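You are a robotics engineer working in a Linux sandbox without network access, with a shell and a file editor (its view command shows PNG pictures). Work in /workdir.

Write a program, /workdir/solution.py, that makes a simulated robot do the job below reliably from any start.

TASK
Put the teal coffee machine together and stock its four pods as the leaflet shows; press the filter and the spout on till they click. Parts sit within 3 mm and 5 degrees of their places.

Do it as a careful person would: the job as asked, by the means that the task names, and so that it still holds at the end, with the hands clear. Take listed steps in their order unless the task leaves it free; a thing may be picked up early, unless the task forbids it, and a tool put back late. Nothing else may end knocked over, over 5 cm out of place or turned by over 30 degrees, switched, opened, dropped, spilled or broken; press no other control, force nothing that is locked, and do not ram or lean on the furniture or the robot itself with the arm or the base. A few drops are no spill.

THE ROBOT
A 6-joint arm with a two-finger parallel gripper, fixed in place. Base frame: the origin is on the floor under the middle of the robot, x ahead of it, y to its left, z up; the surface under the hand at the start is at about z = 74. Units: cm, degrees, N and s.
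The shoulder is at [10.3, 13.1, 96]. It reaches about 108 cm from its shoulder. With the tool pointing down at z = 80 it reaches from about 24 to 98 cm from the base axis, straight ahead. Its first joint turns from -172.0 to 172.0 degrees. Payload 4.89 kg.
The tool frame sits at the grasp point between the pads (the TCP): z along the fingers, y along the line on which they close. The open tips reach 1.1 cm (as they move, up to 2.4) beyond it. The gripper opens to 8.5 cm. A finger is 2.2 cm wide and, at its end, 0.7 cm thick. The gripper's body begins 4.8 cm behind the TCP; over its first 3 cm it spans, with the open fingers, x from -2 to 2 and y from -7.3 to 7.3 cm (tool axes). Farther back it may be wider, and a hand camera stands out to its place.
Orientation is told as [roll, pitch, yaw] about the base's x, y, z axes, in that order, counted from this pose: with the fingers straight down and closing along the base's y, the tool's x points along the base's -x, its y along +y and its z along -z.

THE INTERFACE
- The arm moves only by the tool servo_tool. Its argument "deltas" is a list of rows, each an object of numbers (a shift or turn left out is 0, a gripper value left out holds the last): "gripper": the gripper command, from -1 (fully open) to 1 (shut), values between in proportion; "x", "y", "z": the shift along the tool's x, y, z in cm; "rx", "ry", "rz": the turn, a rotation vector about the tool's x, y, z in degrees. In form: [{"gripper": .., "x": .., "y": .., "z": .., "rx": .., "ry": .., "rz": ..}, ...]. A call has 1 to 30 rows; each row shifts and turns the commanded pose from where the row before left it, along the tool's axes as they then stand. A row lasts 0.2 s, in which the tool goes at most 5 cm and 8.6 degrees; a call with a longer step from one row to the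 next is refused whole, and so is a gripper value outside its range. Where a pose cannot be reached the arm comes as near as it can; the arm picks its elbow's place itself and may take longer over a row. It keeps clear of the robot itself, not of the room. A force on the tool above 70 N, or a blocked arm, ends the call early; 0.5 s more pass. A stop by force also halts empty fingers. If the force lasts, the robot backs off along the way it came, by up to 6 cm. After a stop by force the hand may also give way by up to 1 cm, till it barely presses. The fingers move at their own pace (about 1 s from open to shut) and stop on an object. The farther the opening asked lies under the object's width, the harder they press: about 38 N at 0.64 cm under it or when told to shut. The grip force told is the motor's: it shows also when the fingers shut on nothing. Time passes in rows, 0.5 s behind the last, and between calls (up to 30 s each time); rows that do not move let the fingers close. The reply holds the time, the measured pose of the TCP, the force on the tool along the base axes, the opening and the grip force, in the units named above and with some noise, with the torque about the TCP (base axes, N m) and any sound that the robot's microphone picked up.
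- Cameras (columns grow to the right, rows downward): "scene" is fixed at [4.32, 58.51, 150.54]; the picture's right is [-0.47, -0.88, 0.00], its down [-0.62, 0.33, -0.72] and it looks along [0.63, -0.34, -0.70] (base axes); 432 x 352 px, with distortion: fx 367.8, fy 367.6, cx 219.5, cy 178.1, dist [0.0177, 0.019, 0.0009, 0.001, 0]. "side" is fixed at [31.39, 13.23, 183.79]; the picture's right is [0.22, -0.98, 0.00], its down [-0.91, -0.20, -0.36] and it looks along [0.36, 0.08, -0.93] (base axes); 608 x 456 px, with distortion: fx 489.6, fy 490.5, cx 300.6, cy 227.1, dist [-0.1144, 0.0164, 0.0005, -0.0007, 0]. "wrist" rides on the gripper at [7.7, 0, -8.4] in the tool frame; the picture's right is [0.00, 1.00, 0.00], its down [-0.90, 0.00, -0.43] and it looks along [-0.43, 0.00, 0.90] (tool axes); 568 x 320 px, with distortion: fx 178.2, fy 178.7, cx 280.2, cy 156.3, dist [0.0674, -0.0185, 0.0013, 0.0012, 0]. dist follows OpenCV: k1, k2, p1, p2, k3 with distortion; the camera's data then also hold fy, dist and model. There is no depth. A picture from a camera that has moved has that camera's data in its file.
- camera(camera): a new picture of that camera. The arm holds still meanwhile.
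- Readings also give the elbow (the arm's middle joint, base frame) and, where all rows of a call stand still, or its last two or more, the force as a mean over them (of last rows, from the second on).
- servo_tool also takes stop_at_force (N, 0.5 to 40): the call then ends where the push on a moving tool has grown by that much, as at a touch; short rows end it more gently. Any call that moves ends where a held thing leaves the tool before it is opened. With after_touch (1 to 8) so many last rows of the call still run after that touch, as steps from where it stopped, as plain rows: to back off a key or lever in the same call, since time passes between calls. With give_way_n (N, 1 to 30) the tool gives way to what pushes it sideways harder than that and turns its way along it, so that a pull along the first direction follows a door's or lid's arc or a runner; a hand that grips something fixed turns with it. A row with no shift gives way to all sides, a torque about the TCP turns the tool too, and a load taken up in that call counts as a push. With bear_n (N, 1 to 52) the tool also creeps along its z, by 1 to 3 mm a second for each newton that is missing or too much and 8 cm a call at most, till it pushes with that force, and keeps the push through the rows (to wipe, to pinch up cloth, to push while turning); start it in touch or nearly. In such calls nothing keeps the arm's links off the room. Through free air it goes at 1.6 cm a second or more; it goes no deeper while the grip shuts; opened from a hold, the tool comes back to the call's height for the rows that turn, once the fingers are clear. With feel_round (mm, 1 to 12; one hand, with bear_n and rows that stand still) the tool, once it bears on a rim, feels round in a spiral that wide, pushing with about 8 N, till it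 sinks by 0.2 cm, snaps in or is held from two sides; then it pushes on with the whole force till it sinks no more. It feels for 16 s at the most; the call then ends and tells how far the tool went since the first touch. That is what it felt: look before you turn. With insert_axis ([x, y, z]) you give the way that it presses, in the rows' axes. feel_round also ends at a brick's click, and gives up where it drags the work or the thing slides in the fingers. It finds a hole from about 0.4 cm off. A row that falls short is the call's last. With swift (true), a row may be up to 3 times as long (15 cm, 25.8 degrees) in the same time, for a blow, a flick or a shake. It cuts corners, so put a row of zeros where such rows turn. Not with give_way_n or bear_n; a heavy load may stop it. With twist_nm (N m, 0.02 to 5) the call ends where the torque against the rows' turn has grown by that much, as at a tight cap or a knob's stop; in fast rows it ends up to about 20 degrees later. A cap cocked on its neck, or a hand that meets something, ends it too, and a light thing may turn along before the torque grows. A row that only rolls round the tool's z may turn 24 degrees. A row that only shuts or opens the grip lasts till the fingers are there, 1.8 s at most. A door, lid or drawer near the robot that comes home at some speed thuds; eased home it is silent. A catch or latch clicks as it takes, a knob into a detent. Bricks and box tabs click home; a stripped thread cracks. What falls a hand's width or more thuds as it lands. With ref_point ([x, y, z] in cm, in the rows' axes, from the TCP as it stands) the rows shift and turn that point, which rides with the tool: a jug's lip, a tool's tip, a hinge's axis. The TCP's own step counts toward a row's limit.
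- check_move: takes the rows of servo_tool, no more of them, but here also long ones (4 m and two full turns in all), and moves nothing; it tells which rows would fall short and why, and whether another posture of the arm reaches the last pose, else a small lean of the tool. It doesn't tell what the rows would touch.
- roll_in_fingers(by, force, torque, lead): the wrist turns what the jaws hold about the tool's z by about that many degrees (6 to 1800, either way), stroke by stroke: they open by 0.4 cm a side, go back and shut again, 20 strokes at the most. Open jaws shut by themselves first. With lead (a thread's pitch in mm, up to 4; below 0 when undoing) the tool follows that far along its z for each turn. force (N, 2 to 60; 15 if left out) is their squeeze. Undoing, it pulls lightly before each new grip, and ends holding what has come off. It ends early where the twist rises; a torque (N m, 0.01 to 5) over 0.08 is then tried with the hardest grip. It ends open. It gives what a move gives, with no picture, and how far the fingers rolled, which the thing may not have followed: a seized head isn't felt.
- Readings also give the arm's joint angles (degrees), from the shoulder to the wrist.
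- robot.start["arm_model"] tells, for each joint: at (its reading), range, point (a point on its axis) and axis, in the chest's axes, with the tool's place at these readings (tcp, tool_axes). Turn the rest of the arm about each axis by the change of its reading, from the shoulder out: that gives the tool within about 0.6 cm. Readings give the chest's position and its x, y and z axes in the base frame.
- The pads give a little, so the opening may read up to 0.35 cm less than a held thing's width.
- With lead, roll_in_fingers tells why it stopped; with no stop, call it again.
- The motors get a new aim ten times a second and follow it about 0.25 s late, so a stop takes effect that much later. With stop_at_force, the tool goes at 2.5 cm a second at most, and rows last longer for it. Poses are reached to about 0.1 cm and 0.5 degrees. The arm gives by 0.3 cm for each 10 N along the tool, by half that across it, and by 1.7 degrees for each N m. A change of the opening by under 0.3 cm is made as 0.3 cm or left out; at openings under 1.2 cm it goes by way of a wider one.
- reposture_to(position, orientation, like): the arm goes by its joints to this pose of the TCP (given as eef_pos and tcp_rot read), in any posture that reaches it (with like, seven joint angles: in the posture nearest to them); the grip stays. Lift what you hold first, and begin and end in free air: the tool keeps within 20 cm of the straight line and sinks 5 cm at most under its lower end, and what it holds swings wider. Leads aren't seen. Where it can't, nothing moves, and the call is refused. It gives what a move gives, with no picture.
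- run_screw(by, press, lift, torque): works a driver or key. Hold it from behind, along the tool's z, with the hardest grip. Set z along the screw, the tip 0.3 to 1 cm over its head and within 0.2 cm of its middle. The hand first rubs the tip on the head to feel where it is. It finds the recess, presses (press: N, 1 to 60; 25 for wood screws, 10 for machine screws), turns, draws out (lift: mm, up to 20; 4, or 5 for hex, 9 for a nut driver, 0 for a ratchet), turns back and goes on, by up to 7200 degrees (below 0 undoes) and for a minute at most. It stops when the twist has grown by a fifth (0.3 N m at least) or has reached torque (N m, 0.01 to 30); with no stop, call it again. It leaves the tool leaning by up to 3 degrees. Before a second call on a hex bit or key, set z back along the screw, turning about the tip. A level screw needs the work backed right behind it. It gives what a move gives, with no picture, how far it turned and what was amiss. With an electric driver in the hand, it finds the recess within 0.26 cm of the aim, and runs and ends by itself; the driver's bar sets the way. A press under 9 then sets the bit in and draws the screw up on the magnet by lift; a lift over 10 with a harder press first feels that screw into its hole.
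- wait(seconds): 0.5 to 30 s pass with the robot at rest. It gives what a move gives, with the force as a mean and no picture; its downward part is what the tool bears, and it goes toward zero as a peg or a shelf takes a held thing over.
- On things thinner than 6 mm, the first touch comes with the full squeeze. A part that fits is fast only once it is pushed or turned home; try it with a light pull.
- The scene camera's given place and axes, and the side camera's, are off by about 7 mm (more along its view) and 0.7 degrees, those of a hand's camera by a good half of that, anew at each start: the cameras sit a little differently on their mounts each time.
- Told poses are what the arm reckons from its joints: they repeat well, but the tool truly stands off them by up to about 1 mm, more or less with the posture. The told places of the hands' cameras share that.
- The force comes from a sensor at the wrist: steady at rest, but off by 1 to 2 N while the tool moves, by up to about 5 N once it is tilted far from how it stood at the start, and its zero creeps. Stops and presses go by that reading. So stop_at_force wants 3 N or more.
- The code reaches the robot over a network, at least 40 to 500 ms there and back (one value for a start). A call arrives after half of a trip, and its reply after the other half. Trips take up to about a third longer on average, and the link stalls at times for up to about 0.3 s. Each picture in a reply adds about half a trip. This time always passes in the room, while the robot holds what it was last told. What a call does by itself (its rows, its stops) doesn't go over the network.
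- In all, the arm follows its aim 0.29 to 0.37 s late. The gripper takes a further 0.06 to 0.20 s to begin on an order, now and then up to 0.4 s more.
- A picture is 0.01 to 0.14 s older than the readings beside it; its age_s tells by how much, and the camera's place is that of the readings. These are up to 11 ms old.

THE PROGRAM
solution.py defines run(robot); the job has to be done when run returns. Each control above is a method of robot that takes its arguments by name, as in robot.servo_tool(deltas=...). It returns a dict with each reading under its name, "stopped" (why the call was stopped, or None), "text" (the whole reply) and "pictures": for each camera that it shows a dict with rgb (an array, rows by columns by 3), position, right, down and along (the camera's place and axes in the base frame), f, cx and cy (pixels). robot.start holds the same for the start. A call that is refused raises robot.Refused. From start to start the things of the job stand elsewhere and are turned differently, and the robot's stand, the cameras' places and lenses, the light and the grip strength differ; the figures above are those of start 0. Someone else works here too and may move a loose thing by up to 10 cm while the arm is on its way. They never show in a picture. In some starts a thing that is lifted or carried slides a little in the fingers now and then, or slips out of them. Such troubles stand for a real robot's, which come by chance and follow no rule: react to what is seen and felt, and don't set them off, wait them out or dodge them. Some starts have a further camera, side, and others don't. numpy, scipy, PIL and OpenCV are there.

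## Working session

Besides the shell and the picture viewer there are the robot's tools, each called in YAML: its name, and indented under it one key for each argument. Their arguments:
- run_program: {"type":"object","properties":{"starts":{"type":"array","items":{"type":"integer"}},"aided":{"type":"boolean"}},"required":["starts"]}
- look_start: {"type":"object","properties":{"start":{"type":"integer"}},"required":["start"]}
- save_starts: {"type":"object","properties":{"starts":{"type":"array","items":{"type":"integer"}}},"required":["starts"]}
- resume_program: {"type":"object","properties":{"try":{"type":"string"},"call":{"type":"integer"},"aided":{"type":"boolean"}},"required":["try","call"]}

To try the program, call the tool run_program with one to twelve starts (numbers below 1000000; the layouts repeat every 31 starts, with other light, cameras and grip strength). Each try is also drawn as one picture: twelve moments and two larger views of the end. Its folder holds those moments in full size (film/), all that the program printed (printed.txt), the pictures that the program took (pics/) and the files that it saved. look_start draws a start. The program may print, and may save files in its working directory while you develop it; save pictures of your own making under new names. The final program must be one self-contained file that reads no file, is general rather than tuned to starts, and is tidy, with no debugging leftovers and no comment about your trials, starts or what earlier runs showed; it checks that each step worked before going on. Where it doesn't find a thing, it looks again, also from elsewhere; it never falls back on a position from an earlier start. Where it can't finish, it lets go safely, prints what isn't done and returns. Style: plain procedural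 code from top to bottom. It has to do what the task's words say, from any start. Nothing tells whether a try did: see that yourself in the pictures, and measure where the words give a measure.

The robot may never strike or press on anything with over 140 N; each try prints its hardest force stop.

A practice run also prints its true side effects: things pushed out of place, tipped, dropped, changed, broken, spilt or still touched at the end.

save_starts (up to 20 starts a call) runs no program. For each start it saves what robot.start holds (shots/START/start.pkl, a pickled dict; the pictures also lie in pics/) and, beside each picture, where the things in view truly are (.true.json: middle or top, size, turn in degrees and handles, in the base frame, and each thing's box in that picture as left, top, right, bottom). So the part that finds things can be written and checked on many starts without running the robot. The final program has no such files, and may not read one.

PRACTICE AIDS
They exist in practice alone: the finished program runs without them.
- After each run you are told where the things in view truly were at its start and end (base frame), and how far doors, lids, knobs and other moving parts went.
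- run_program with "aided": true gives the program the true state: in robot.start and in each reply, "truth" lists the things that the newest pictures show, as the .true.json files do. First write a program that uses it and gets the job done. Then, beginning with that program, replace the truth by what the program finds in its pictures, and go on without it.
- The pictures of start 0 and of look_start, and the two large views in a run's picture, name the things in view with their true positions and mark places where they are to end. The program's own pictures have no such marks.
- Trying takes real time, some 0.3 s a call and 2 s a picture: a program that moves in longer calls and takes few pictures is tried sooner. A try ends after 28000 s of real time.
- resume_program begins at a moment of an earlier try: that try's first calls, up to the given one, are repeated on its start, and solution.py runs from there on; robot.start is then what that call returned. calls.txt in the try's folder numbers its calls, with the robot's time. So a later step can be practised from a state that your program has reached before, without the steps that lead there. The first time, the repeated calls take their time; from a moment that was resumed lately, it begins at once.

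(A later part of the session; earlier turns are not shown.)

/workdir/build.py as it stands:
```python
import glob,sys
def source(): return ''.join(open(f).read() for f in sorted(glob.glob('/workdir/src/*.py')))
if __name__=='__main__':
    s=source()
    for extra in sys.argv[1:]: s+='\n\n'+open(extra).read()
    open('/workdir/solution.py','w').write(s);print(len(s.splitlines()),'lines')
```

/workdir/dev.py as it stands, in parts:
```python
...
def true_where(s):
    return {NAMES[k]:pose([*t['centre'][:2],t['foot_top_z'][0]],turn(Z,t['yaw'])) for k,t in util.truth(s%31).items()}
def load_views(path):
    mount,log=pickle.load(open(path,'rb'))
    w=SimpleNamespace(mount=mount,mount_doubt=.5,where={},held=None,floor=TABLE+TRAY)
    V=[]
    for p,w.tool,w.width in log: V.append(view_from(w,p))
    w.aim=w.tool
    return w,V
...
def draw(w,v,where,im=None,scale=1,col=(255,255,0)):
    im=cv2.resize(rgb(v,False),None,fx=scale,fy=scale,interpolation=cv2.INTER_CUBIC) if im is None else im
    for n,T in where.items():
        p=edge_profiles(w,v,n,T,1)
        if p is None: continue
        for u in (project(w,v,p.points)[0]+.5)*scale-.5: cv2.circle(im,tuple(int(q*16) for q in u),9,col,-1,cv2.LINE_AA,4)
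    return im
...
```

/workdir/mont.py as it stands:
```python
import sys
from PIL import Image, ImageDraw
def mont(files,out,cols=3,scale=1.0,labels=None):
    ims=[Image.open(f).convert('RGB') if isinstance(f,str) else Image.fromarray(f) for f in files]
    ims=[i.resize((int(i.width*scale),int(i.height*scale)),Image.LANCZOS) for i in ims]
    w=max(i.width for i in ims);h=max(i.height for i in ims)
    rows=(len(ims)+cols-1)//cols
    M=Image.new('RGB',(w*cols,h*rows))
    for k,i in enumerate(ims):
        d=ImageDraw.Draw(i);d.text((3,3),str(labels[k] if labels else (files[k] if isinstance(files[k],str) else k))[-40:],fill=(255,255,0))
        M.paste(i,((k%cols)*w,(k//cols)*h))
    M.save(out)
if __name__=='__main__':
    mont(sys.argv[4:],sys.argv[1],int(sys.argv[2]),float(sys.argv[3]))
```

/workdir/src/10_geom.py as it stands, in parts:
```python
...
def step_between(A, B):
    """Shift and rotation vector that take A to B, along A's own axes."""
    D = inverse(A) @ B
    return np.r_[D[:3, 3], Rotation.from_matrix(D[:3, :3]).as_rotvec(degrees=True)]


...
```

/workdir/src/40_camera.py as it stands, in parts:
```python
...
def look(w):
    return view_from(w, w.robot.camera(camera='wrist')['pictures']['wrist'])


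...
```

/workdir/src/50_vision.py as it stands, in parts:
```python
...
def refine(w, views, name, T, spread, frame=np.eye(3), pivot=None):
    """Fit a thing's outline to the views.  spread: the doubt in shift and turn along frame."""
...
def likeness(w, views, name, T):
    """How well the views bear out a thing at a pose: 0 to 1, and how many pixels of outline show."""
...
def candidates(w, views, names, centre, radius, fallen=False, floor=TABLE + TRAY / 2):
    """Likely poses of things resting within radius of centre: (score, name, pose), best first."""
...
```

run_program:
  starts: [0,1,2,3,4,5,6,7,8,9,10,11]

```text
start 0: the program ran to its end; ended at 72 s after 31 calls; force stops 0; side effects: none; picture: runs/009_start0/film.png
truly, at the start (base frame, cm): teal coffee machine middle [71.4, 16.7, 82.5], turned 130.0 degrees; drip tray middle [50.1, 27.0, 75.5], turned -45.0 degrees; red float middle [40.5, 50.0, 75.4], turned 172.0 degrees; cup grid middle [40.9, 34.9, 75.3], turned -96.0 degrees; grey pod box middle [52.3, 53.0, 78.4], turned -45.0 degrees; grey box lid middle [58.3, 47.0, 75.5], turned -45.0 degrees; frother jug middle [45.3, 46.0, 78.1], turned -45.0 degrees; frother whisk middle [52.3, 37.1, 77.5], turned -18.0 degrees; round frother lid middle [64.6, 41.5, 75.6], turned -45.0 degrees; clear water tank middle [107.8, -3.2, 81.4], turned -45.0 degrees; black tank lid middle [97.8, -8.7, 75.5], turned 55.0 degrees; brew unit middle [96.2, 9.2, 77.7], turned -45.0 degrees; teal machine hood middle [89.3, -1.2, 76.9], turned -45.0 degrees; gold coffee pod middle [99.6, 0.7, 75.8], turned -134.0 degrees; purple coffee pod middle [88.5, -14.6, 75.8], turned 165.0 degrees; green coffee pod middle [93.2, -18.7, 75.8],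 turned -45.0 degrees
truly, at the end (base frame, cm): teal coffee machine middle [71.4, 16.7, 82.5], turned 130.0 degrees; drip tray middle [50.1, 27.0, 75.5], turned -45.0 degrees; red float middle [40.5, 50.0, 75.4], turned 172.0 degrees; cup grid middle [40.9, 34.9, 75.3], turned -96.0 degrees; grey pod box middle [52.3, 53.0, 78.4], turned -45.0 degrees; grey box lid middle [58.3, 47.0, 75.5], turned -45.0 degrees; frother jug middle [45.3, 46.0, 78.1], turned -45.0 degrees; frother whisk middle [52.3, 37.1, 77.5], turned -18.0 degrees; round frother lid middle [64.6, 41.5, 75.6], turned -45.0 degrees; clear water tank middle [107.8, -3.2, 81.4], turned -45.0 degrees; black tank lid middle [97.8, -8.7, 75.5], turned 55.0 degrees; brew unit middle [96.2, 9.2, 77.7], turned -45.0 degrees; teal machine hood middle [89.3, -1.2, 76.9], turned -45.0 degrees; gold coffee pod middle [99.6, 0.7, 75.8], turned -134.0 degrees; purple coffee pod middle [88.5, -14.6, 75.8], turned 165.0 degrees; green coffee pod middle [93.2, -18.7, 75.8], turned -45.0 degrees

start 1: the program ran to its end; ended at 73 s after 30 calls; force stops 0; side effects: none; picture: runs/009_start1/film.png
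truly, at the start (base frame, cm): teal coffee machine middle [70.5, 15.7, 82.5], turned 34.0 degrees; drip tray middle [50.1, 27.0, 75.5], turned -45.0 degrees; red float middle [34.4, 44.0, 75.4], turned 104.0 degrees; cup grid middle [46.4, 35.8, 75.2], turned -136.0 degrees; grey pod box middle [52.3, 53.0, 78.4], turned -45.0 degrees; grey box lid middle [58.3, 47.0, 75.5], turned -45.0 degrees; frother jug middle [45.3, 46.0, 78.1], turned -45.0 degrees; frother whisk middle [52.0, 42.1, 77.5], turned 154.0 degrees; round frother lid middle [66.2, 42.6, 75.6], turned -151.0 degrees; clear water tank middle [112.1, -5.9, 81.4], turned -48.0 degrees; black tank lid middle [101.0, -12.3, 75.5], turned 15.0 degrees; brew unit middle [101.0, 7.0, 77.7], turned -48.0 degrees; teal machine hood middle [93.7, -3.0, 76.9], turned -48.0 degrees; gold coffee pod middle [92.6, -16.2, 75.8], turned -48.0 degrees; purple coffee pod middle [84.5, -7.2, 75.8], turned -48.0 degrees; green coffee pod middle [96.7, -20.7, 75.8], turned -48.0 degrees
truly, at the end (base frame, cm): teal coffee machine middle [70.5, 15.7, 82.5], turned 34.0 degrees; drip tray middle [50.1, 27.0, 75.5], turned -45.0 degrees; red float middle [34.4, 44.0, 75.4], turned 104.0 degrees; cup grid middle [46.4, 35.8, 75.2], turned -136.0 degrees; grey pod box middle [52.3, 53.0, 78.4], turned -45.0 degrees; grey box lid middle [58.3, 47.0, 75.5], turned -45.0 degrees; frother jug middle [45.3, 46.0, 78.1], turned -45.0 degrees; frother whisk middle [52.0, 42.1, 77.5], turned 154.0 degrees; round frother lid middle [66.2, 42.6, 75.6], turned -151.0 degrees; clear water tank middle [112.1, -5.9, 81.4], turned -48.0 degrees; black tank lid middle [101.0, -12.3, 75.5], turned 15.0 degrees; brew unit middle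 [101.0, 7.0, 77.7], turned -48.0 degrees; teal machine hood middle [93.7, -3.0, 76.9], turned -48.0 degrees; gold coffee pod middle [92.6, -16.2, 75.8], turned -48.0 degrees; purple coffee pod middle [84.5, -7.2, 75.8], turned -48.0 degrees; green coffee pod middle [96.7, -20.7, 75.8], turned -48.0 degrees

start 2: the program ran to its end; ended at 79 s after 31 calls; force stops 0; side effects: none; picture: runs/009_start2/film.png
truly, at the start (base frame, cm): teal coffee machine middle [73.4, 23.1, 82.5], turned -44.0 degrees; drip tray middle [47.6, 36.8, 75.5], turned -43.0 degrees; red float middle [49.0, 52.4, 75.8], turned -36.0 degrees; cup grid middle [35.8, 48.0, 75.2], turned -43.0 degrees; grey pod box middle [49.2, 62.9, 78.4], turned -43.0 degrees; grey box lid middle [55.4, 57.1, 75.5], turned -43.0 degrees; frother jug middle [42.3, 55.7, 78.1], turned -43.0 degrees; frother whisk middle [44.7, 47.1, 77.5], turned -145.0 degrees; round frother lid middle [61.7, 51.7, 75.6], turned -43.0 degrees; clear water tank middle [111.9, 5.9, 81.4], turned -31.0 degrees; black tank lid middle [105.5, -4.8, 75.5], turned -31.0 degrees; brew unit middle [97.5, 15.1, 77.7], turned -31.0 degrees; teal machine hood middle [93.4, 3.3, 76.9], turned -31.0 degrees; gold coffee pod middle [96.5, -16.5, 75.4], turned 89.0 degrees; purple coffee pod middle [85.8, -3.3, 75.8], turned -31.0 degrees; green coffee pod middle [102.9, 4.9, 75.8], turned 51.0 degrees
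truly, at the end (base frame, cm): teal coffee machine middle [73.4, 23.1, 82.5], turned -44.0 degrees; drip tray middle [47.6, 36.8, 75.5], turned -43.0 degrees; red float middle [49.0, 52.4, 75.8], turned -36.0 degrees; cup grid middle [35.8, 48.0, 75.2], turned -43.0 degrees; grey pod box middle [49.2, 62.9, 78.4], turned -43.0 degrees; grey box lid middle [55.4, 57.1, 75.5], turned -43.0 degrees; frother jug middle [42.3, 55.7, 78.1], turned -43.0 degrees; frother whisk middle [44.7, 47.1, 77.5], turned -145.0 degrees; round frother lid middle [61.7, 51.7, 75.6], turned -43.0 degrees; clear water tank middle [111.9, 5.9, 81.4], turned -31.0 degrees; black tank lid middle [105.5, -4.8, 75.5], turned -31.0 degrees; brew unit middle [97.5, 15.1, 77.7], turned -31.0 degrees; teal machine hood middle [93.4, 3.3, 76.9], turned -31.0 degrees; gold coffee pod middle [96.5, -16.5, 75.4], turned 89.0 degrees; purple coffee pod middle [85.8, -3.3, 75.8], turned -31.0 degrees; green coffee pod middle [102.9, 4.9, 75.8], turned 51.0 degrees

start 3: the program ran to its end; ended at 85 s after 31 calls; force stops 0; side effects: none; picture: runs/009_start3/film.png
truly, at the start (base frame, cm): teal coffee machine middle [64.7, 28.6, 82.5], turned -47.0 degrees; drip tray middle [43.0, 41.2, 75.5], turned -45.0 degrees; red float middle [38.4, 69.5, 75.4], turned -133.0 degrees; cup grid middle [31.5, 50.4, 75.3], turned 31.0 degrees; grey pod box middle [45.3, 67.2, 78.4], turned -45.0 degrees; grey box lid middle [51.3, 61.2, 75.5], turned -45.0 degrees; frother jug middle [38.2, 60.1, 78.1], turned -45.0 degrees; frother whisk middle [40.9, 52.3, 77.5], turned -21.0 degrees; round frother lid middle [57.5, 55.6, 75.6], turned -45.0 degrees; clear water tank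 middle [105.3, 13.2, 81.4], turned -37.0 degrees; black tank lid middle [97.8, 3.2, 75.5], turned -37.0 degrees; brew unit middle [92.1, 23.9, 77.7], turned -37.0 degrees; teal machine hood middle [89.2, 12.0, 76.9], turned 47.0 degrees; gold coffee pod middle [88.1, -0.5, 75.8], turned -37.0 degrees; purple coffee pod middle [87.3, -11.5, 75.4], turned 153.0 degrees; green coffee pod middle [93.0, -4.2, 75.8], turned -37.0 degrees
truly, at the end (base frame, cm): teal coffee machine middle [68.2, 32.2, 82.5], turned -44.0 degrees; drip tray middle [43.0, 41.2, 75.5], turned -45.0 degrees; red float middle [38.4, 69.5, 75.4], turned -133.0 degrees; cup grid middle [31.5, 50.4, 75.3], turned 31.0 degrees; grey pod box middle [45.3, 67.2, 78.4], turned -45.0 degrees; grey box lid middle [51.3, 61.2, 75.5], turned -45.0 degrees; frother jug middle [38.2, 60.1, 78.1], turned -45.0 degrees; frother whisk middle [40.9, 52.3, 77.5], turned -21.0 degrees; round frother lid middle [57.5, 55.6, 75.6], turned -45.0 degrees; clear water tank middle [105.3, 13.2, 81.4], turned -37.0 degrees; black tank lid middle [97.8, 3.2, 75.5], turned -37.0 degrees; brew unit middle [92.1, 23.9, 77.7], turned -37.0 degrees; teal machine hood middle [89.2, 12.0, 76.9], turned 47.0 degrees; gold coffee pod middle [88.1, -0.5, 75.8], turned -37.0 degrees; purple coffee pod middle [87.3, -11.5, 75.4], turned 153.0 degrees; green coffee pod middle [93.0, -4.2, 75.8], turned -37.0 degrees

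start 4: the program ran to its end; ended at 69 s after 31 calls; force stops 0; side effects: none; picture: runs/009_start4/film.png
truly, at the start (base frame, cm): teal coffee machine middle [70.7, 21.1, 82.5], turned -42.0 degrees; drip tray middle [44.5, 35.1, 75.5], turned -49.0 degrees; red float middle [51.9, 46.8, 75.8], turned -143.0 degrees; cup grid middle [33.7, 47.3, 75.2], turned -49.0 degrees; grey pod box middle [48.4, 60.9, 78.4], turned -49.0 degrees; grey box lid middle [54.0, 54.6, 75.5], turned -49.0 degrees; frother jug middle [40.9, 54.3, 78.1], turned -49.0 degrees; frother whisk middle [37.8, 40.2, 77.5], turned -29.0 degrees; round frother lid middle [59.9, 48.7, 75.6], turned -49.0 degrees; clear water tank middle [112.1, 6.8, 81.4], turned -36.0 degrees; black tank lid middle [104.4, 0.3, 75.5], turned -135.0 degrees; brew unit middle [98.7, 17.2, 77.7], turned -36.0 degrees; teal machine hood middle [93.5, 5.9, 76.9], turned -36.0 degrees; gold coffee pod middle [95.2, -7.2, 75.8], turned -36.0 degrees; purple coffee pod middle [85.4, -0.1, 75.8], turned -36.0 degrees; green coffee pod middle [100.1, -10.8, 75.8], turned -36.0 degrees
truly, at the end (base frame, cm): teal coffee machine middle [70.7, 21.1, 82.5], turned -42.0 degrees; drip tray middle [44.5, 35.1, 75.5], turned -49.0 degrees; red float middle [51.9, 46.8, 75.8], turned -143.0 degrees; cup grid middle [33.7, 47.3, 75.2], turned -49.0 degrees; grey pod box middle [48.4, 60.9, 78.4], turned -49.0 degrees; grey box lid middle [54.0, 54.6, 75.5], turned -49.0 degrees; frother jug middle [40.9, 54.3, 78.1], turned -49.0 degrees; frother whisk middle [37.8, 40.2, 77.5], turned -29.0 degrees; round frother lid middle [59.9, 48.7, 75.6], turned -49.0 degrees; clear water tank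 middle [112.1, 6.8, 81.4], turned -36.0 degrees; black tank lid middle [104.4, 0.3, 75.5], turned -135.0 degrees; brew unit middle [98.7, 17.2, 77.7], turned -36.0 degrees; teal machine hood middle [93.5, 5.9, 76.9], turned -36.0 degrees; gold coffee pod middle [95.2, -7.2, 75.8], turned -36.0 degrees; purple coffee pod middle [85.4, -0.1, 75.8], turned -36.0 degrees; green coffee pod middle [100.1, -10.8, 75.8], turned -36.0 degrees

start 5: the program ran to its end; ended at 77 s after 31 calls; force stops 0; side effects: none; picture: runs/009_start5/film.png
truly, at the start (base frame, cm): teal coffee machine middle [78.2, 31.3, 82.5], turned -41.0 degrees; drip tray middle [51.2, 36.5, 75.5], turned -39.0 degrees; red float middle [53.4, 45.9, 75.8], turned -129.0 degrees; cup grid middle [44.4, 43.7, 75.2], turned 127.0 degrees; grey pod box middle [50.7, 62.7, 78.4], turned -39.0 degrees; grey box lid middle [57.3, 57.3, 75.5], turned -39.0 degrees; frother jug middle [46.3, 54.4, 78.1], turned -23.0 degrees; frother whisk middle [37.2, 48.2, 77.5], turned -56.0 degrees; round frother lid middle [64.0, 52.5, 75.6], turned -39.0 degrees; clear water tank middle [111.4, 5.1, 81.4], turned -43.0 degrees; black tank lid middle [102.9, -4.1, 75.5], turned -43.0 degrees; brew unit middle [99.3, 17.0, 77.7], turned -43.0 degrees; teal machine hood middle [95.5, 3.8, 76.9], turned -42.0 degrees; gold coffee pod middle [93.0, -6.8, 75.8], turned -43.0 degrees; purple coffee pod middle [92.8, 13.3, 75.8], turned 46.0 degrees; green coffee pod middle [86.9, 6.6, 75.8], turned 172.0 degrees
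truly, at the end (base frame, cm): teal coffee machine middle [78.2, 31.3, 82.5], turned -41.0 degrees; drip tray middle [51.2, 36.5, 75.5], turned -39.0 degrees; red float middle [53.4, 45.9, 75.8], turned -129.0 degrees; cup grid middle [44.4, 43.7, 75.2], turned 127.0 degrees; grey pod box middle [50.7, 62.7, 78.4], turned -39.0 degrees; grey box lid middle [57.3, 57.3, 75.5], turned -39.0 degrees; frother jug middle [46.3, 54.4, 78.1], turned -23.0 degrees; frother whisk middle [37.2, 48.2, 77.5], turned -56.0 degrees; round frother lid middle [64.0, 52.5, 75.6], turned -39.0 degrees; clear water tank middle [111.4, 5.1, 81.4], turned -43.0 degrees; black tank lid middle [102.9, -4.1, 75.5], turned -43.0 degrees; brew unit middle [99.3, 17.0, 77.7], turned -43.0 degrees; teal machine hood middle [95.5, 3.8, 76.9], turned -42.0 degrees; gold coffee pod middle [93.0, -6.8, 75.8], turned -43.0 degrees; purple coffee pod middle [92.8, 13.3, 75.8], turned 46.0 degrees; green coffee pod middle [86.9, 6.6, 75.8], turned 172.0 degrees

start 6: the program ran to its end; ended at 78 s after 30 calls; force stops 0; side effects: none; picture: runs/009_start6/film.png
truly, at the start (base frame, cm): teal coffee machine middle [58.8, -34.9, 82.5], turned -10.0 degrees; drip tray middle [47.8, -11.0, 75.5], turned -86.0 degrees; red float middle [43.0, -2.6, 75.8], turned -140.0 degrees; cup grid middle [46.8, 5.2, 75.2], turned -86.0 degrees; grey pod box middle [66.7, 7.0, 78.4], turned -86.0 degrees; grey box lid middle [67.2, -1.5, 75.5], turned -86.0 degrees; frother jug middle [56.7, 6.3, 78.1], turned -86.0 degrees; frother whisk middle [55.2, -3.3, 77.5], turned 86.0 degrees; round frother lid middle [67.2, -10.0, 75.6], turned 13.0 degrees; clear water tank middle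 [70.8, -75.0, 81.4], turned -80.0 degrees; black tank lid middle [58.5, -77.2, 75.5], turned -80.0 degrees; brew unit middle [69.3, -62.4, 77.7], turned -7.0 degrees; teal machine hood middle [56.8, -62.8, 76.9], turned -80.0 degrees; gold coffee pod middle [48.9, -73.4, 75.8], turned -80.0 degrees; purple coffee pod middle [46.8, -61.4, 75.8], turned -80.0 degrees; green coffee pod middle [49.9, -79.3, 75.8], turned -80.0 degrees
truly, at the end (base frame, cm): teal coffee machine middle [58.8, -34.9, 82.5], turned -10.0 degrees; drip tray middle [47.8, -11.0, 75.5], turned -86.0 degrees; red float middle [43.0, -2.6, 75.8], turned -140.0 degrees; cup grid middle [46.8, 5.2, 75.2], turned -86.0 degrees; grey pod box middle [66.7, 7.0, 78.4], turned -86.0 degrees; grey box lid middle [67.2, -1.5, 75.5], turned -86.0 degrees; frother jug middle [56.7, 6.3, 78.1], turned -86.0 degrees; frother whisk middle [55.2, -3.3, 77.5], turned 86.0 degrees; round frother lid middle [67.2, -10.0, 75.6], turned 13.0 degrees; clear water tank middle [70.8, -75.0, 81.4], turned -80.0 degrees; black tank lid middle [58.5, -77.2, 75.5], turned -80.0 degrees; brew unit middle [69.3, -62.4, 77.7], turned -7.0 degrees; teal machine hood middle [56.8, -62.8, 76.9], turned -80.0 degrees; gold coffee pod middle [48.9, -73.4, 75.8], turned -80.0 degrees; purple coffee pod middle [46.8, -61.4, 75.8], turned -80.0 degrees; green coffee pod middle [49.9, -79.3, 75.8], turned -80.0 degrees

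start 7: the program ran to its end; ended at 78 s after 30 calls; force stops 0; side effects: none; picture: runs/009_start7/film.png
truly, at the start (base frame, cm): teal coffee machine middle [58.6, -37.6, 82.5], turned -89.0 degrees; drip tray middle [49.2, -16.2, 75.5], turned -88.0 degrees; red float middle [43.8, 7.4, 74.8], turned 20.0 degrees; cup grid middle [48.7, 0.1, 75.2], turned -88.0 degrees; grey pod box middle [68.7, 1.2, 78.4], turned -88.0 degrees; grey box lid middle [68.9, -7.3, 75.5], turned -88.0 degrees; frother jug middle [58.7, 0.9, 78.1], turned -88.0 degrees; frother whisk middle [55.0, -8.2, 77.5], turned 145.0 degrees; round frother lid middle [69.7, -15.6, 75.6], turned -88.0 degrees; clear water tank middle [74.0, -81.0, 81.4], turned -88.0 degrees; black tank lid middle [61.5, -81.4, 75.5], turned -88.0 degrees; brew unit middle [73.9, -64.0, 77.7], turned -88.0 degrees; teal machine hood middle [61.8, -66.9, 76.9], turned -88.0 degrees; gold coffee pod middle [52.5, -76.3, 75.8], turned -88.0 degrees; purple coffee pod middle [52.1, -64.1, 75.8], turned -88.0 degrees; green coffee pod middle [52.8, -82.4, 75.8], turned -88.0 degrees
truly, at the end (base frame, cm): teal coffee machine middle [58.6, -37.6, 82.5], turned -89.0 degrees; drip tray middle [49.2, -16.2, 75.5], turned -88.0 degrees; red float middle [43.8, 7.4, 74.8], turned 20.0 degrees; cup grid middle [48.7, 0.1, 75.2], turned -88.0 degrees; grey pod box middle [68.7, 1.2, 78.4], turned -88.0 degrees; grey box lid middle [68.9, -7.3, 75.5], turned -88.0 degrees; frother jug middle [58.7, 0.9, 78.1], turned -88.0 degrees; frother whisk middle [55.0, -8.2, 77.5], turned 145.0 degrees; round frother lid middle [69.7, -15.6, 75.6], turned -88.0 degrees; clear water tank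 middle [74.0, -81.0, 81.4], turned -88.0 degrees; black tank lid middle [61.5, -81.4, 75.5], turned -88.0 degrees; brew unit middle [73.9, -64.0, 77.7], turned -88.0 degrees; teal machine hood middle [61.8, -66.9, 76.9], turned -88.0 degrees; gold coffee pod middle [52.5, -76.3, 75.8], turned -88.0 degrees; purple coffee pod middle [52.1, -64.1, 75.8], turned -88.0 degrees; green coffee pod middle [52.8, -82.4, 75.8], turned -88.0 degrees

start 8: the program ran to its end; ended at 69 s after 31 calls; force stops 0; side effects: none; picture: runs/009_start8/film.png
truly, at the start (base frame, cm): teal coffee machine middle [68.5, 20.5, 82.5], turned 49.0 degrees; drip tray middle [53.6, 37.6, 75.5], turned -45.0 degrees; red float middle [32.5, 49.5, 75.4], turned 97.0 degrees; cup grid middle [42.1, 49.1, 75.2], turned -45.0 degrees; grey pod box middle [55.9, 63.6, 78.4], turned -45.0 degrees; grey box lid middle [61.9, 57.6, 75.5], turned -45.0 degrees; frother jug middle [48.8, 56.6, 78.1], turned -45.0 degrees; frother whisk middle [50.2, 47.4, 77.5], turned 112.0 degrees; round frother lid middle [68.1, 52.1, 75.6], turned -45.0 degrees; clear water tank middle [113.2, 4.7, 81.4], turned -43.0 degrees; black tank lid middle [104.7, -4.5, 75.5], turned -43.0 degrees; brew unit middle [101.1, 16.7, 77.7], turned -43.0 degrees; teal machine hood middle [94.6, 6.0, 76.9], turned -43.0 degrees; gold coffee pod middle [97.7, -2.4, 75.8], turned -124.0 degrees; purple coffee pod middle [85.8, 1.2, 75.8], turned -43.0 degrees; green coffee pod middle [99.1, -11.3, 75.8], turned -43.0 degrees
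truly, at the end (base frame, cm): teal coffee machine middle [68.5, 20.5, 82.5], turned 49.0 degrees; drip tray middle [53.6, 37.6, 75.5], turned -45.0 degrees; red float middle [32.5, 49.5, 75.4], turned 97.0 degrees; cup grid middle [42.1, 49.1, 75.2], turned -45.0 degrees; grey pod box middle [55.9, 63.6, 78.4], turned -45.0 degrees; grey box lid middle [61.9, 57.6, 75.5], turned -45.0 degrees; frother jug middle [48.8, 56.6, 78.1], turned -45.0 degrees; frother whisk middle [50.2, 47.4, 77.5], turned 112.0 degrees; round frother lid middle [68.1, 52.1, 75.6], turned -45.0 degrees; clear water tank middle [113.2, 4.7, 81.4], turned -43.0 degrees; black tank lid middle [104.7, -4.5, 75.5], turned -43.0 degrees; brew unit middle [101.1, 16.7, 77.7], turned -43.0 degrees; teal machine hood middle [94.6, 6.0, 76.9], turned -43.0 degrees; gold coffee pod middle [97.7, -2.4, 75.8], turned -124.0 degrees; purple coffee pod middle [85.8, 1.2, 75.8], turned -43.0 degrees; green coffee pod middle [99.1, -11.3, 75.8], turned -43.0 degrees

start 9: the program ran to its end; ended at 64 s after 30 calls; force stops 0; side effects: none; picture: runs/009_start9/film.png
truly, at the start (base frame, cm): teal coffee machine middle [76.3, 14.1, 82.5], turned -38.0 degrees; drip tray middle [51.6, 23.9, 75.5], turned -44.0 degrees; red float middle [43.8, 31.6, 75.8], turned 150.0 degrees; cup grid middle [39.9, 35.1, 75.2], turned -44.0 degrees; grey pod box middle [53.3, 49.9, 78.4], turned -44.0 degrees; grey box lid middle [59.5, 44.1, 75.5], turned -44.0 degrees; frother jug middle [46.4, 42.7, 78.1], turned -44.0 degrees; frother whisk middle [49.8, 35.7, 77.5], turned -66.0 degrees; round frother lid middle [65.8, 38.7, 75.6], turned -44.0 degrees; clear water tank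 middle [109.0, -4.7, 81.4], turned 126.0 degrees; black tank lid middle [102.5, -15.6, 75.5], turned -45.0 degrees; brew unit middle [102.0, 2.4, 77.7], turned -86.0 degrees; teal machine hood middle [92.8, -4.7, 76.9], turned -45.0 degrees; gold coffee pod middle [92.4, -17.9, 75.8], turned -45.0 degrees; purple coffee pod middle [83.8, -9.3, 75.8], turned -45.0 degrees; green coffee pod middle [100.9, -26.1, 75.4], turned 101.0 degrees
truly, at the end (base frame, cm): teal coffee machine middle [76.3, 14.1, 82.5], turned -38.0 degrees; drip tray middle [51.6, 23.9, 75.5], turned -44.0 degrees; red float middle [43.8, 31.6, 75.8], turned 150.0 degrees; cup grid middle [39.9, 35.1, 75.2], turned -44.0 degrees; grey pod box middle [53.3, 49.9, 78.4], turned -44.0 degrees; grey box lid middle [59.5, 44.1, 75.5], turned -44.0 degrees; frother jug middle [46.4, 42.7, 78.1], turned -44.0 degrees; frother whisk middle [49.8, 35.7, 77.5], turned -66.0 degrees; round frother lid middle [65.8, 38.7, 75.6], turned -44.0 degrees; clear water tank middle [109.0, -4.7, 81.4], turned 126.0 degrees; black tank lid middle [102.5, -15.6, 75.5], turned -45.0 degrees; brew unit middle [102.0, 2.4, 77.7], turned -86.0 degrees; teal machine hood middle [92.8, -4.7, 76.9], turned -45.0 degrees; gold coffee pod middle [92.4, -17.9, 75.8], turned -45.0 degrees; purple coffee pod middle [83.8, -9.3, 75.8], turned -45.0 degrees; green coffee pod middle [100.9, -26.1, 75.4], turned 101.0 degrees

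start 10: the program ran to its end; ended at 68 s after 31 calls; force stops 0; side effects: none; picture: runs/009_start10/film.png
truly, at the start (base frame, cm): teal coffee machine middle [66.2, 26.7, 82.5], turned -44.0 degrees; drip tray middle [44.8, 36.9, 75.5], turned -45.0 degrees; red float middle [37.7, 39.4, 75.8], turned -148.0 degrees; cup grid middle [33.2, 48.3, 75.2], turned -45.0 degrees; grey pod box middle [46.8, 62.9, 78.4], turned -45.0 degrees; grey box lid middle [52.9, 57.0, 75.5], turned -45.0 degrees; frother jug middle [39.8, 55.8, 78.1], turned -45.0 degrees; frother whisk middle [41.2, 47.1, 77.5], turned 119.0 degrees; round frother lid middle [59.2, 51.5, 75.6], turned -45.0 degrees; clear water tank middle [104.3, 7.4, 81.4], turned -45.0 degrees; black tank lid middle [95.5, -1.4, 75.5], turned -45.0 degrees; brew unit middle [92.6, 19.8, 77.7], turned -45.0 degrees; teal machine hood middle [85.8, 9.4, 76.9], turned -45.0 degrees; gold coffee pod middle [85.4, -5.2, 75.8], turned -98.0 degrees; purple coffee pod middle [76.8, 4.8, 75.8], turned -45.0 degrees; green coffee pod middle [95.4, 12.7, 75.8], turned 107.0 degrees
truly, at the end (base frame, cm): teal coffee machine middle [66.2, 26.7, 82.5], turned -44.0 degrees; drip tray middle [44.8, 36.9, 75.5], turned -45.0 degrees; red float middle [37.7, 39.4, 75.8], turned -148.0 degrees; cup grid middle [33.2, 48.3, 75.2], turned -45.0 degrees; grey pod box middle [46.8, 62.9, 78.4], turned -45.0 degrees; grey box lid middle [52.9, 57.0, 75.5], turned -45.0 degrees; frother jug middle [39.8, 55.8, 78.1], turned -45.0 degrees; frother whisk middle [41.2, 47.1, 77.5], turned 119.0 degrees; round frother lid middle [59.2, 51.5, 75.6], turned -45.0 degrees; clear water tank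 middle [104.3, 7.4, 81.4], turned -45.0 degrees; black tank lid middle [95.5, -1.4, 75.5], turned -45.0 degrees; brew unit middle [92.6, 19.8, 77.7], turned -45.0 degrees; teal machine hood middle [85.8, 9.4, 76.9], turned -45.0 degrees; gold coffee pod middle [85.4, -5.2, 75.8], turned -98.0 degrees; purple coffee pod middle [76.8, 4.8, 75.8], turned -45.0 degrees; green coffee pod middle [95.4, 12.7, 75.8], turned 107.0 degrees

start 11: the program ran to its end; ended at 75 s after 32 calls; force stops 0; side effects: none; picture: runs/009_start11/film.png
truly, at the start (base frame, cm): teal coffee machine middle [58.7, -30.1, 82.5], turned -90.0 degrees; drip tray middle [49.5, -6.3, 75.5], turned -90.0 degrees; red float middle [72.9, 16.3, 75.4], turned -32.0 degrees; cup grid middle [47.9, 2.7, 75.3], turned -15.0 degrees; grey pod box middle [69.5, 10.5, 78.4], turned -90.0 degrees; grey box lid middle [69.5, 2.0, 75.5], turned -90.0 degrees; frother jug middle [59.5, 10.5, 78.1], turned -90.0 degrees; frother whisk middle [59.2, 1.0, 77.5], turned -32.0 degrees; round frother lid middle [70.0, -6.3, 75.6], turned -90.0 degrees; clear water tank middle [69.4, -69.7, 81.4], turned -84.0 degrees; black tank lid middle [57.0, -71.0, 75.5], turned -84.0 degrees; brew unit middle [68.3, -55.0, 77.7], turned 113.0 degrees; teal machine hood middle [56.2, -56.5, 76.9], turned -84.0 degrees; gold coffee pod middle [47.6, -66.5, 75.8], turned -84.0 degrees; purple coffee pod middle [46.4, -54.4, 75.8], turned -84.0 degrees; green coffee pod middle [54.3, -64.3, 75.8], turned -73.0 degrees
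truly, at the end (base frame, cm): teal coffee machine middle [58.7, -30.1, 82.5], turned -90.0 degrees; drip tray middle [49.5, -6.3, 75.5], turned -90.0 degrees; red float middle [72.9, 16.3, 75.4], turned -32.0 degrees; cup grid middle [47.9, 2.7, 75.3], turned -15.0 degrees; grey pod box middle [69.5, 10.5, 78.4], turned -90.0 degrees; grey box lid middle [69.5, 2.0, 75.5], turned -90.0 degrees; frother jug middle [59.5, 10.5, 78.1], turned -90.0 degrees; frother whisk middle [59.2, 1.0, 77.5], turned -32.0 degrees; round frother lid middle [70.0, -6.3, 75.6], turned -90.0 degrees; clear water tank middle [69.4, -69.7, 81.4], turned -84.0 degrees; black tank lid middle [57.0, -71.0, 75.5], turned -84.0 degrees; brew unit middle [68.3, -55.0, 77.7], turned 113.0 degrees; teal machine hood middle [56.2, -56.5, 76.9], turned -84.0 degrees; gold coffee pod middle [47.6, -66.5, 75.8], turned -84.0 degrees; purple coffee pod middle [46.4, -54.4, 75.8], turned -84.0 degrees; green coffee pod middle [54.3, -64.3, 75.8], turned -73.0 degrees
```

```bash
cd /workdir; ls runs | tail -13; df -h /workdir | tail -1
```

```text
008_start6
009_start0
009_start1
009_start10
009_start11
009_start2
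009_start3
009_start4
009_start5
009_start6
009_start7
009_start8
009_start9
/dev/vda        252G  2.1G   80G   3% /
```

```bash
cd /workdir
cat > e1.py <<'E'
exec(open('/workdir/dev.py').read())
ims=[]
for s in range(12):
    w,V=load_views(f'runs/009_start{s}/look.pkl');t=time.time();out=[];W={}
    for n in ('leaflet','machine'):
        c=candidates(w,V[:4],[n],[55,0],70);r=[]
        for sc,_,T in c:
            T=refine(w,V[:4],n,T,[1,1,.3,.3,.3,2]);r.append((round(float(sc),2),*np.round(likeness(w,V[:4],n,T),2).tolist()));W.setdefault(n,T)
        out.append(r)
    print(s,out,step_between(true_where(s)['machine'],W['machine']).round(1),round(time.time()-t,1))
    if s in (0,3,6,7): ims+=[draw(w,v,W) for v in V[1:4]]
mont(ims,'v/a.png',3)
E
python3 e1.py
```

```text
0 [[(0.36, 0.65, 739.26), (0.25, 0.45, 823.28), (0.23, 0.4, 944.35)], [(0.33, 0.51, 3153.61), (0.17, 0.2, 3451.42), (0.13, 0.2, 3529.7)]] [-0.2 -0.8 -0.2  0.3  0.1  0.6] 1.2
1 [[(0.36, 0.62, 964.24), (0.27, 0.36, 940.18), (0.24, 0.41, 978.17)], [(0.37, 0.69, 3978.75), (0.17, 0.23, 3502.71), (0.17, 0.33, 3355.37)]] [-0.4 -0.3  0.3 -0.1  0.4  0.3] 1.1
2 [[(0.37, 0.73, 722.73), (0.32, 0.52, 684.02), (0.28, 0.24, 626.58)], [(0.36, 0.68, 2656.04), (0.22, 0.19, 2700.31), (0.16, 0.28, 2669.08)]] [ 0.4  0.4  0.1  0.  -0.1  0.2] 1.1
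3 [[(0.35, 0.69, 743.32), (0.3, 0.57, 721.61), (0.27, 0.51, 775.88)], [(0.36, 0.7, 3834.04), (0.15, 0.19, 3259.76), (0.14, 0.19, 3456.75)]] [ 0.4  0.1 -0.4 -0.3  0.  -0. ] 1.1
4 [[(0.34, 0.7, 784.39), (0.24, 0.35, 836.64), (0.22, 0.46, 829.72)], [(0.38, 0.59, 3474.86), (0.2, 0.25, 3231.1), (0.15, 0.34, 3441.02)]] [-0.2 -0.6  0.6 -0.3  0.1 -0.4] 1.1
5 [[(0.56, 0.78, 827.54), (0.33, 0.48, 823.9), (0.32, 0.61, 728.54)], [(0.27, 0.54, 2391.27), (0.16, 0.19, 2690.17), (0.15, 0.13, 1231.75)]] [ 0.1 -0.7 -0.3  0.   0.2  0.1] 1.0
6 [[(0.34, 0.75, 1139.7), (0.27, 0.41, 1019.49), (0.25, 0.53, 1146.5)], [(0.37, 0.77, 3919.22), (0.17, 0.36, 3755.53), (0.16, 0.14, 3046.34)]] [-0.1  0.2  0.2  0.2  0.2  0. ] 1.1
7 [[(0.41, 0.59, 1033.02), (0.26, 0.36, 1058.44), (0.24, 0.31, 1037.07)], [(0.39, 0.63, 3593.39), (0.18, 0.28, 3297.57), (0.17, 0.23, 3596.92)]] [ 0.3  0.6 -0.3 -0.1  0.5  0.1] 1.1
8 [[(0.45, 0.61, 867.76), (0.31, 0.64, 710.19), (0.26, 0.47, 732.39)], [(0.33, 0.6, 3232.71), (0.15, 0.3, 2867.76), (0.14, 0.18, 3536.98)]] [-0.  -0.2 -0.4  0.2  0.  -0.3] 1.2
9 [[(0.36, 0.75, 727.7), (0.28, 0.45, 731.79), (0.28, 0.42, 877.65)], [(0.36, 0.64, 2973.38), (0.18, 0.25, 3296.8), (0.15, 0.24, 3009.48)]] [ 0.2  0.2 -0.  -0.4  0.4 -0.7] 1.1
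10 [[(0.3, 0.71, 763.77), (0.27, 0.44, 688.05), (0.21, 0.39, 699.91)], [(0.4, 0.6, 3544.51), (0.19, 0.25, 3146.2), (0.15, 0.28, 3234.19)]] [ 0.7 -0.3  0.3 -0.8 -0.6 -0.8] 1.1
11 [[(0.49, 0.82, 1067.49), (0.27, 0.39, 793.26), (0.25, 0.44, 1060.81)], [(0.44, 0.73, 4084.23), (0.15, 0.27, 3600.02), (0.15, 0.25, 3590.34)]] [-0.1 -0.2  0.1  0.   0.   0.2] 1.2
```

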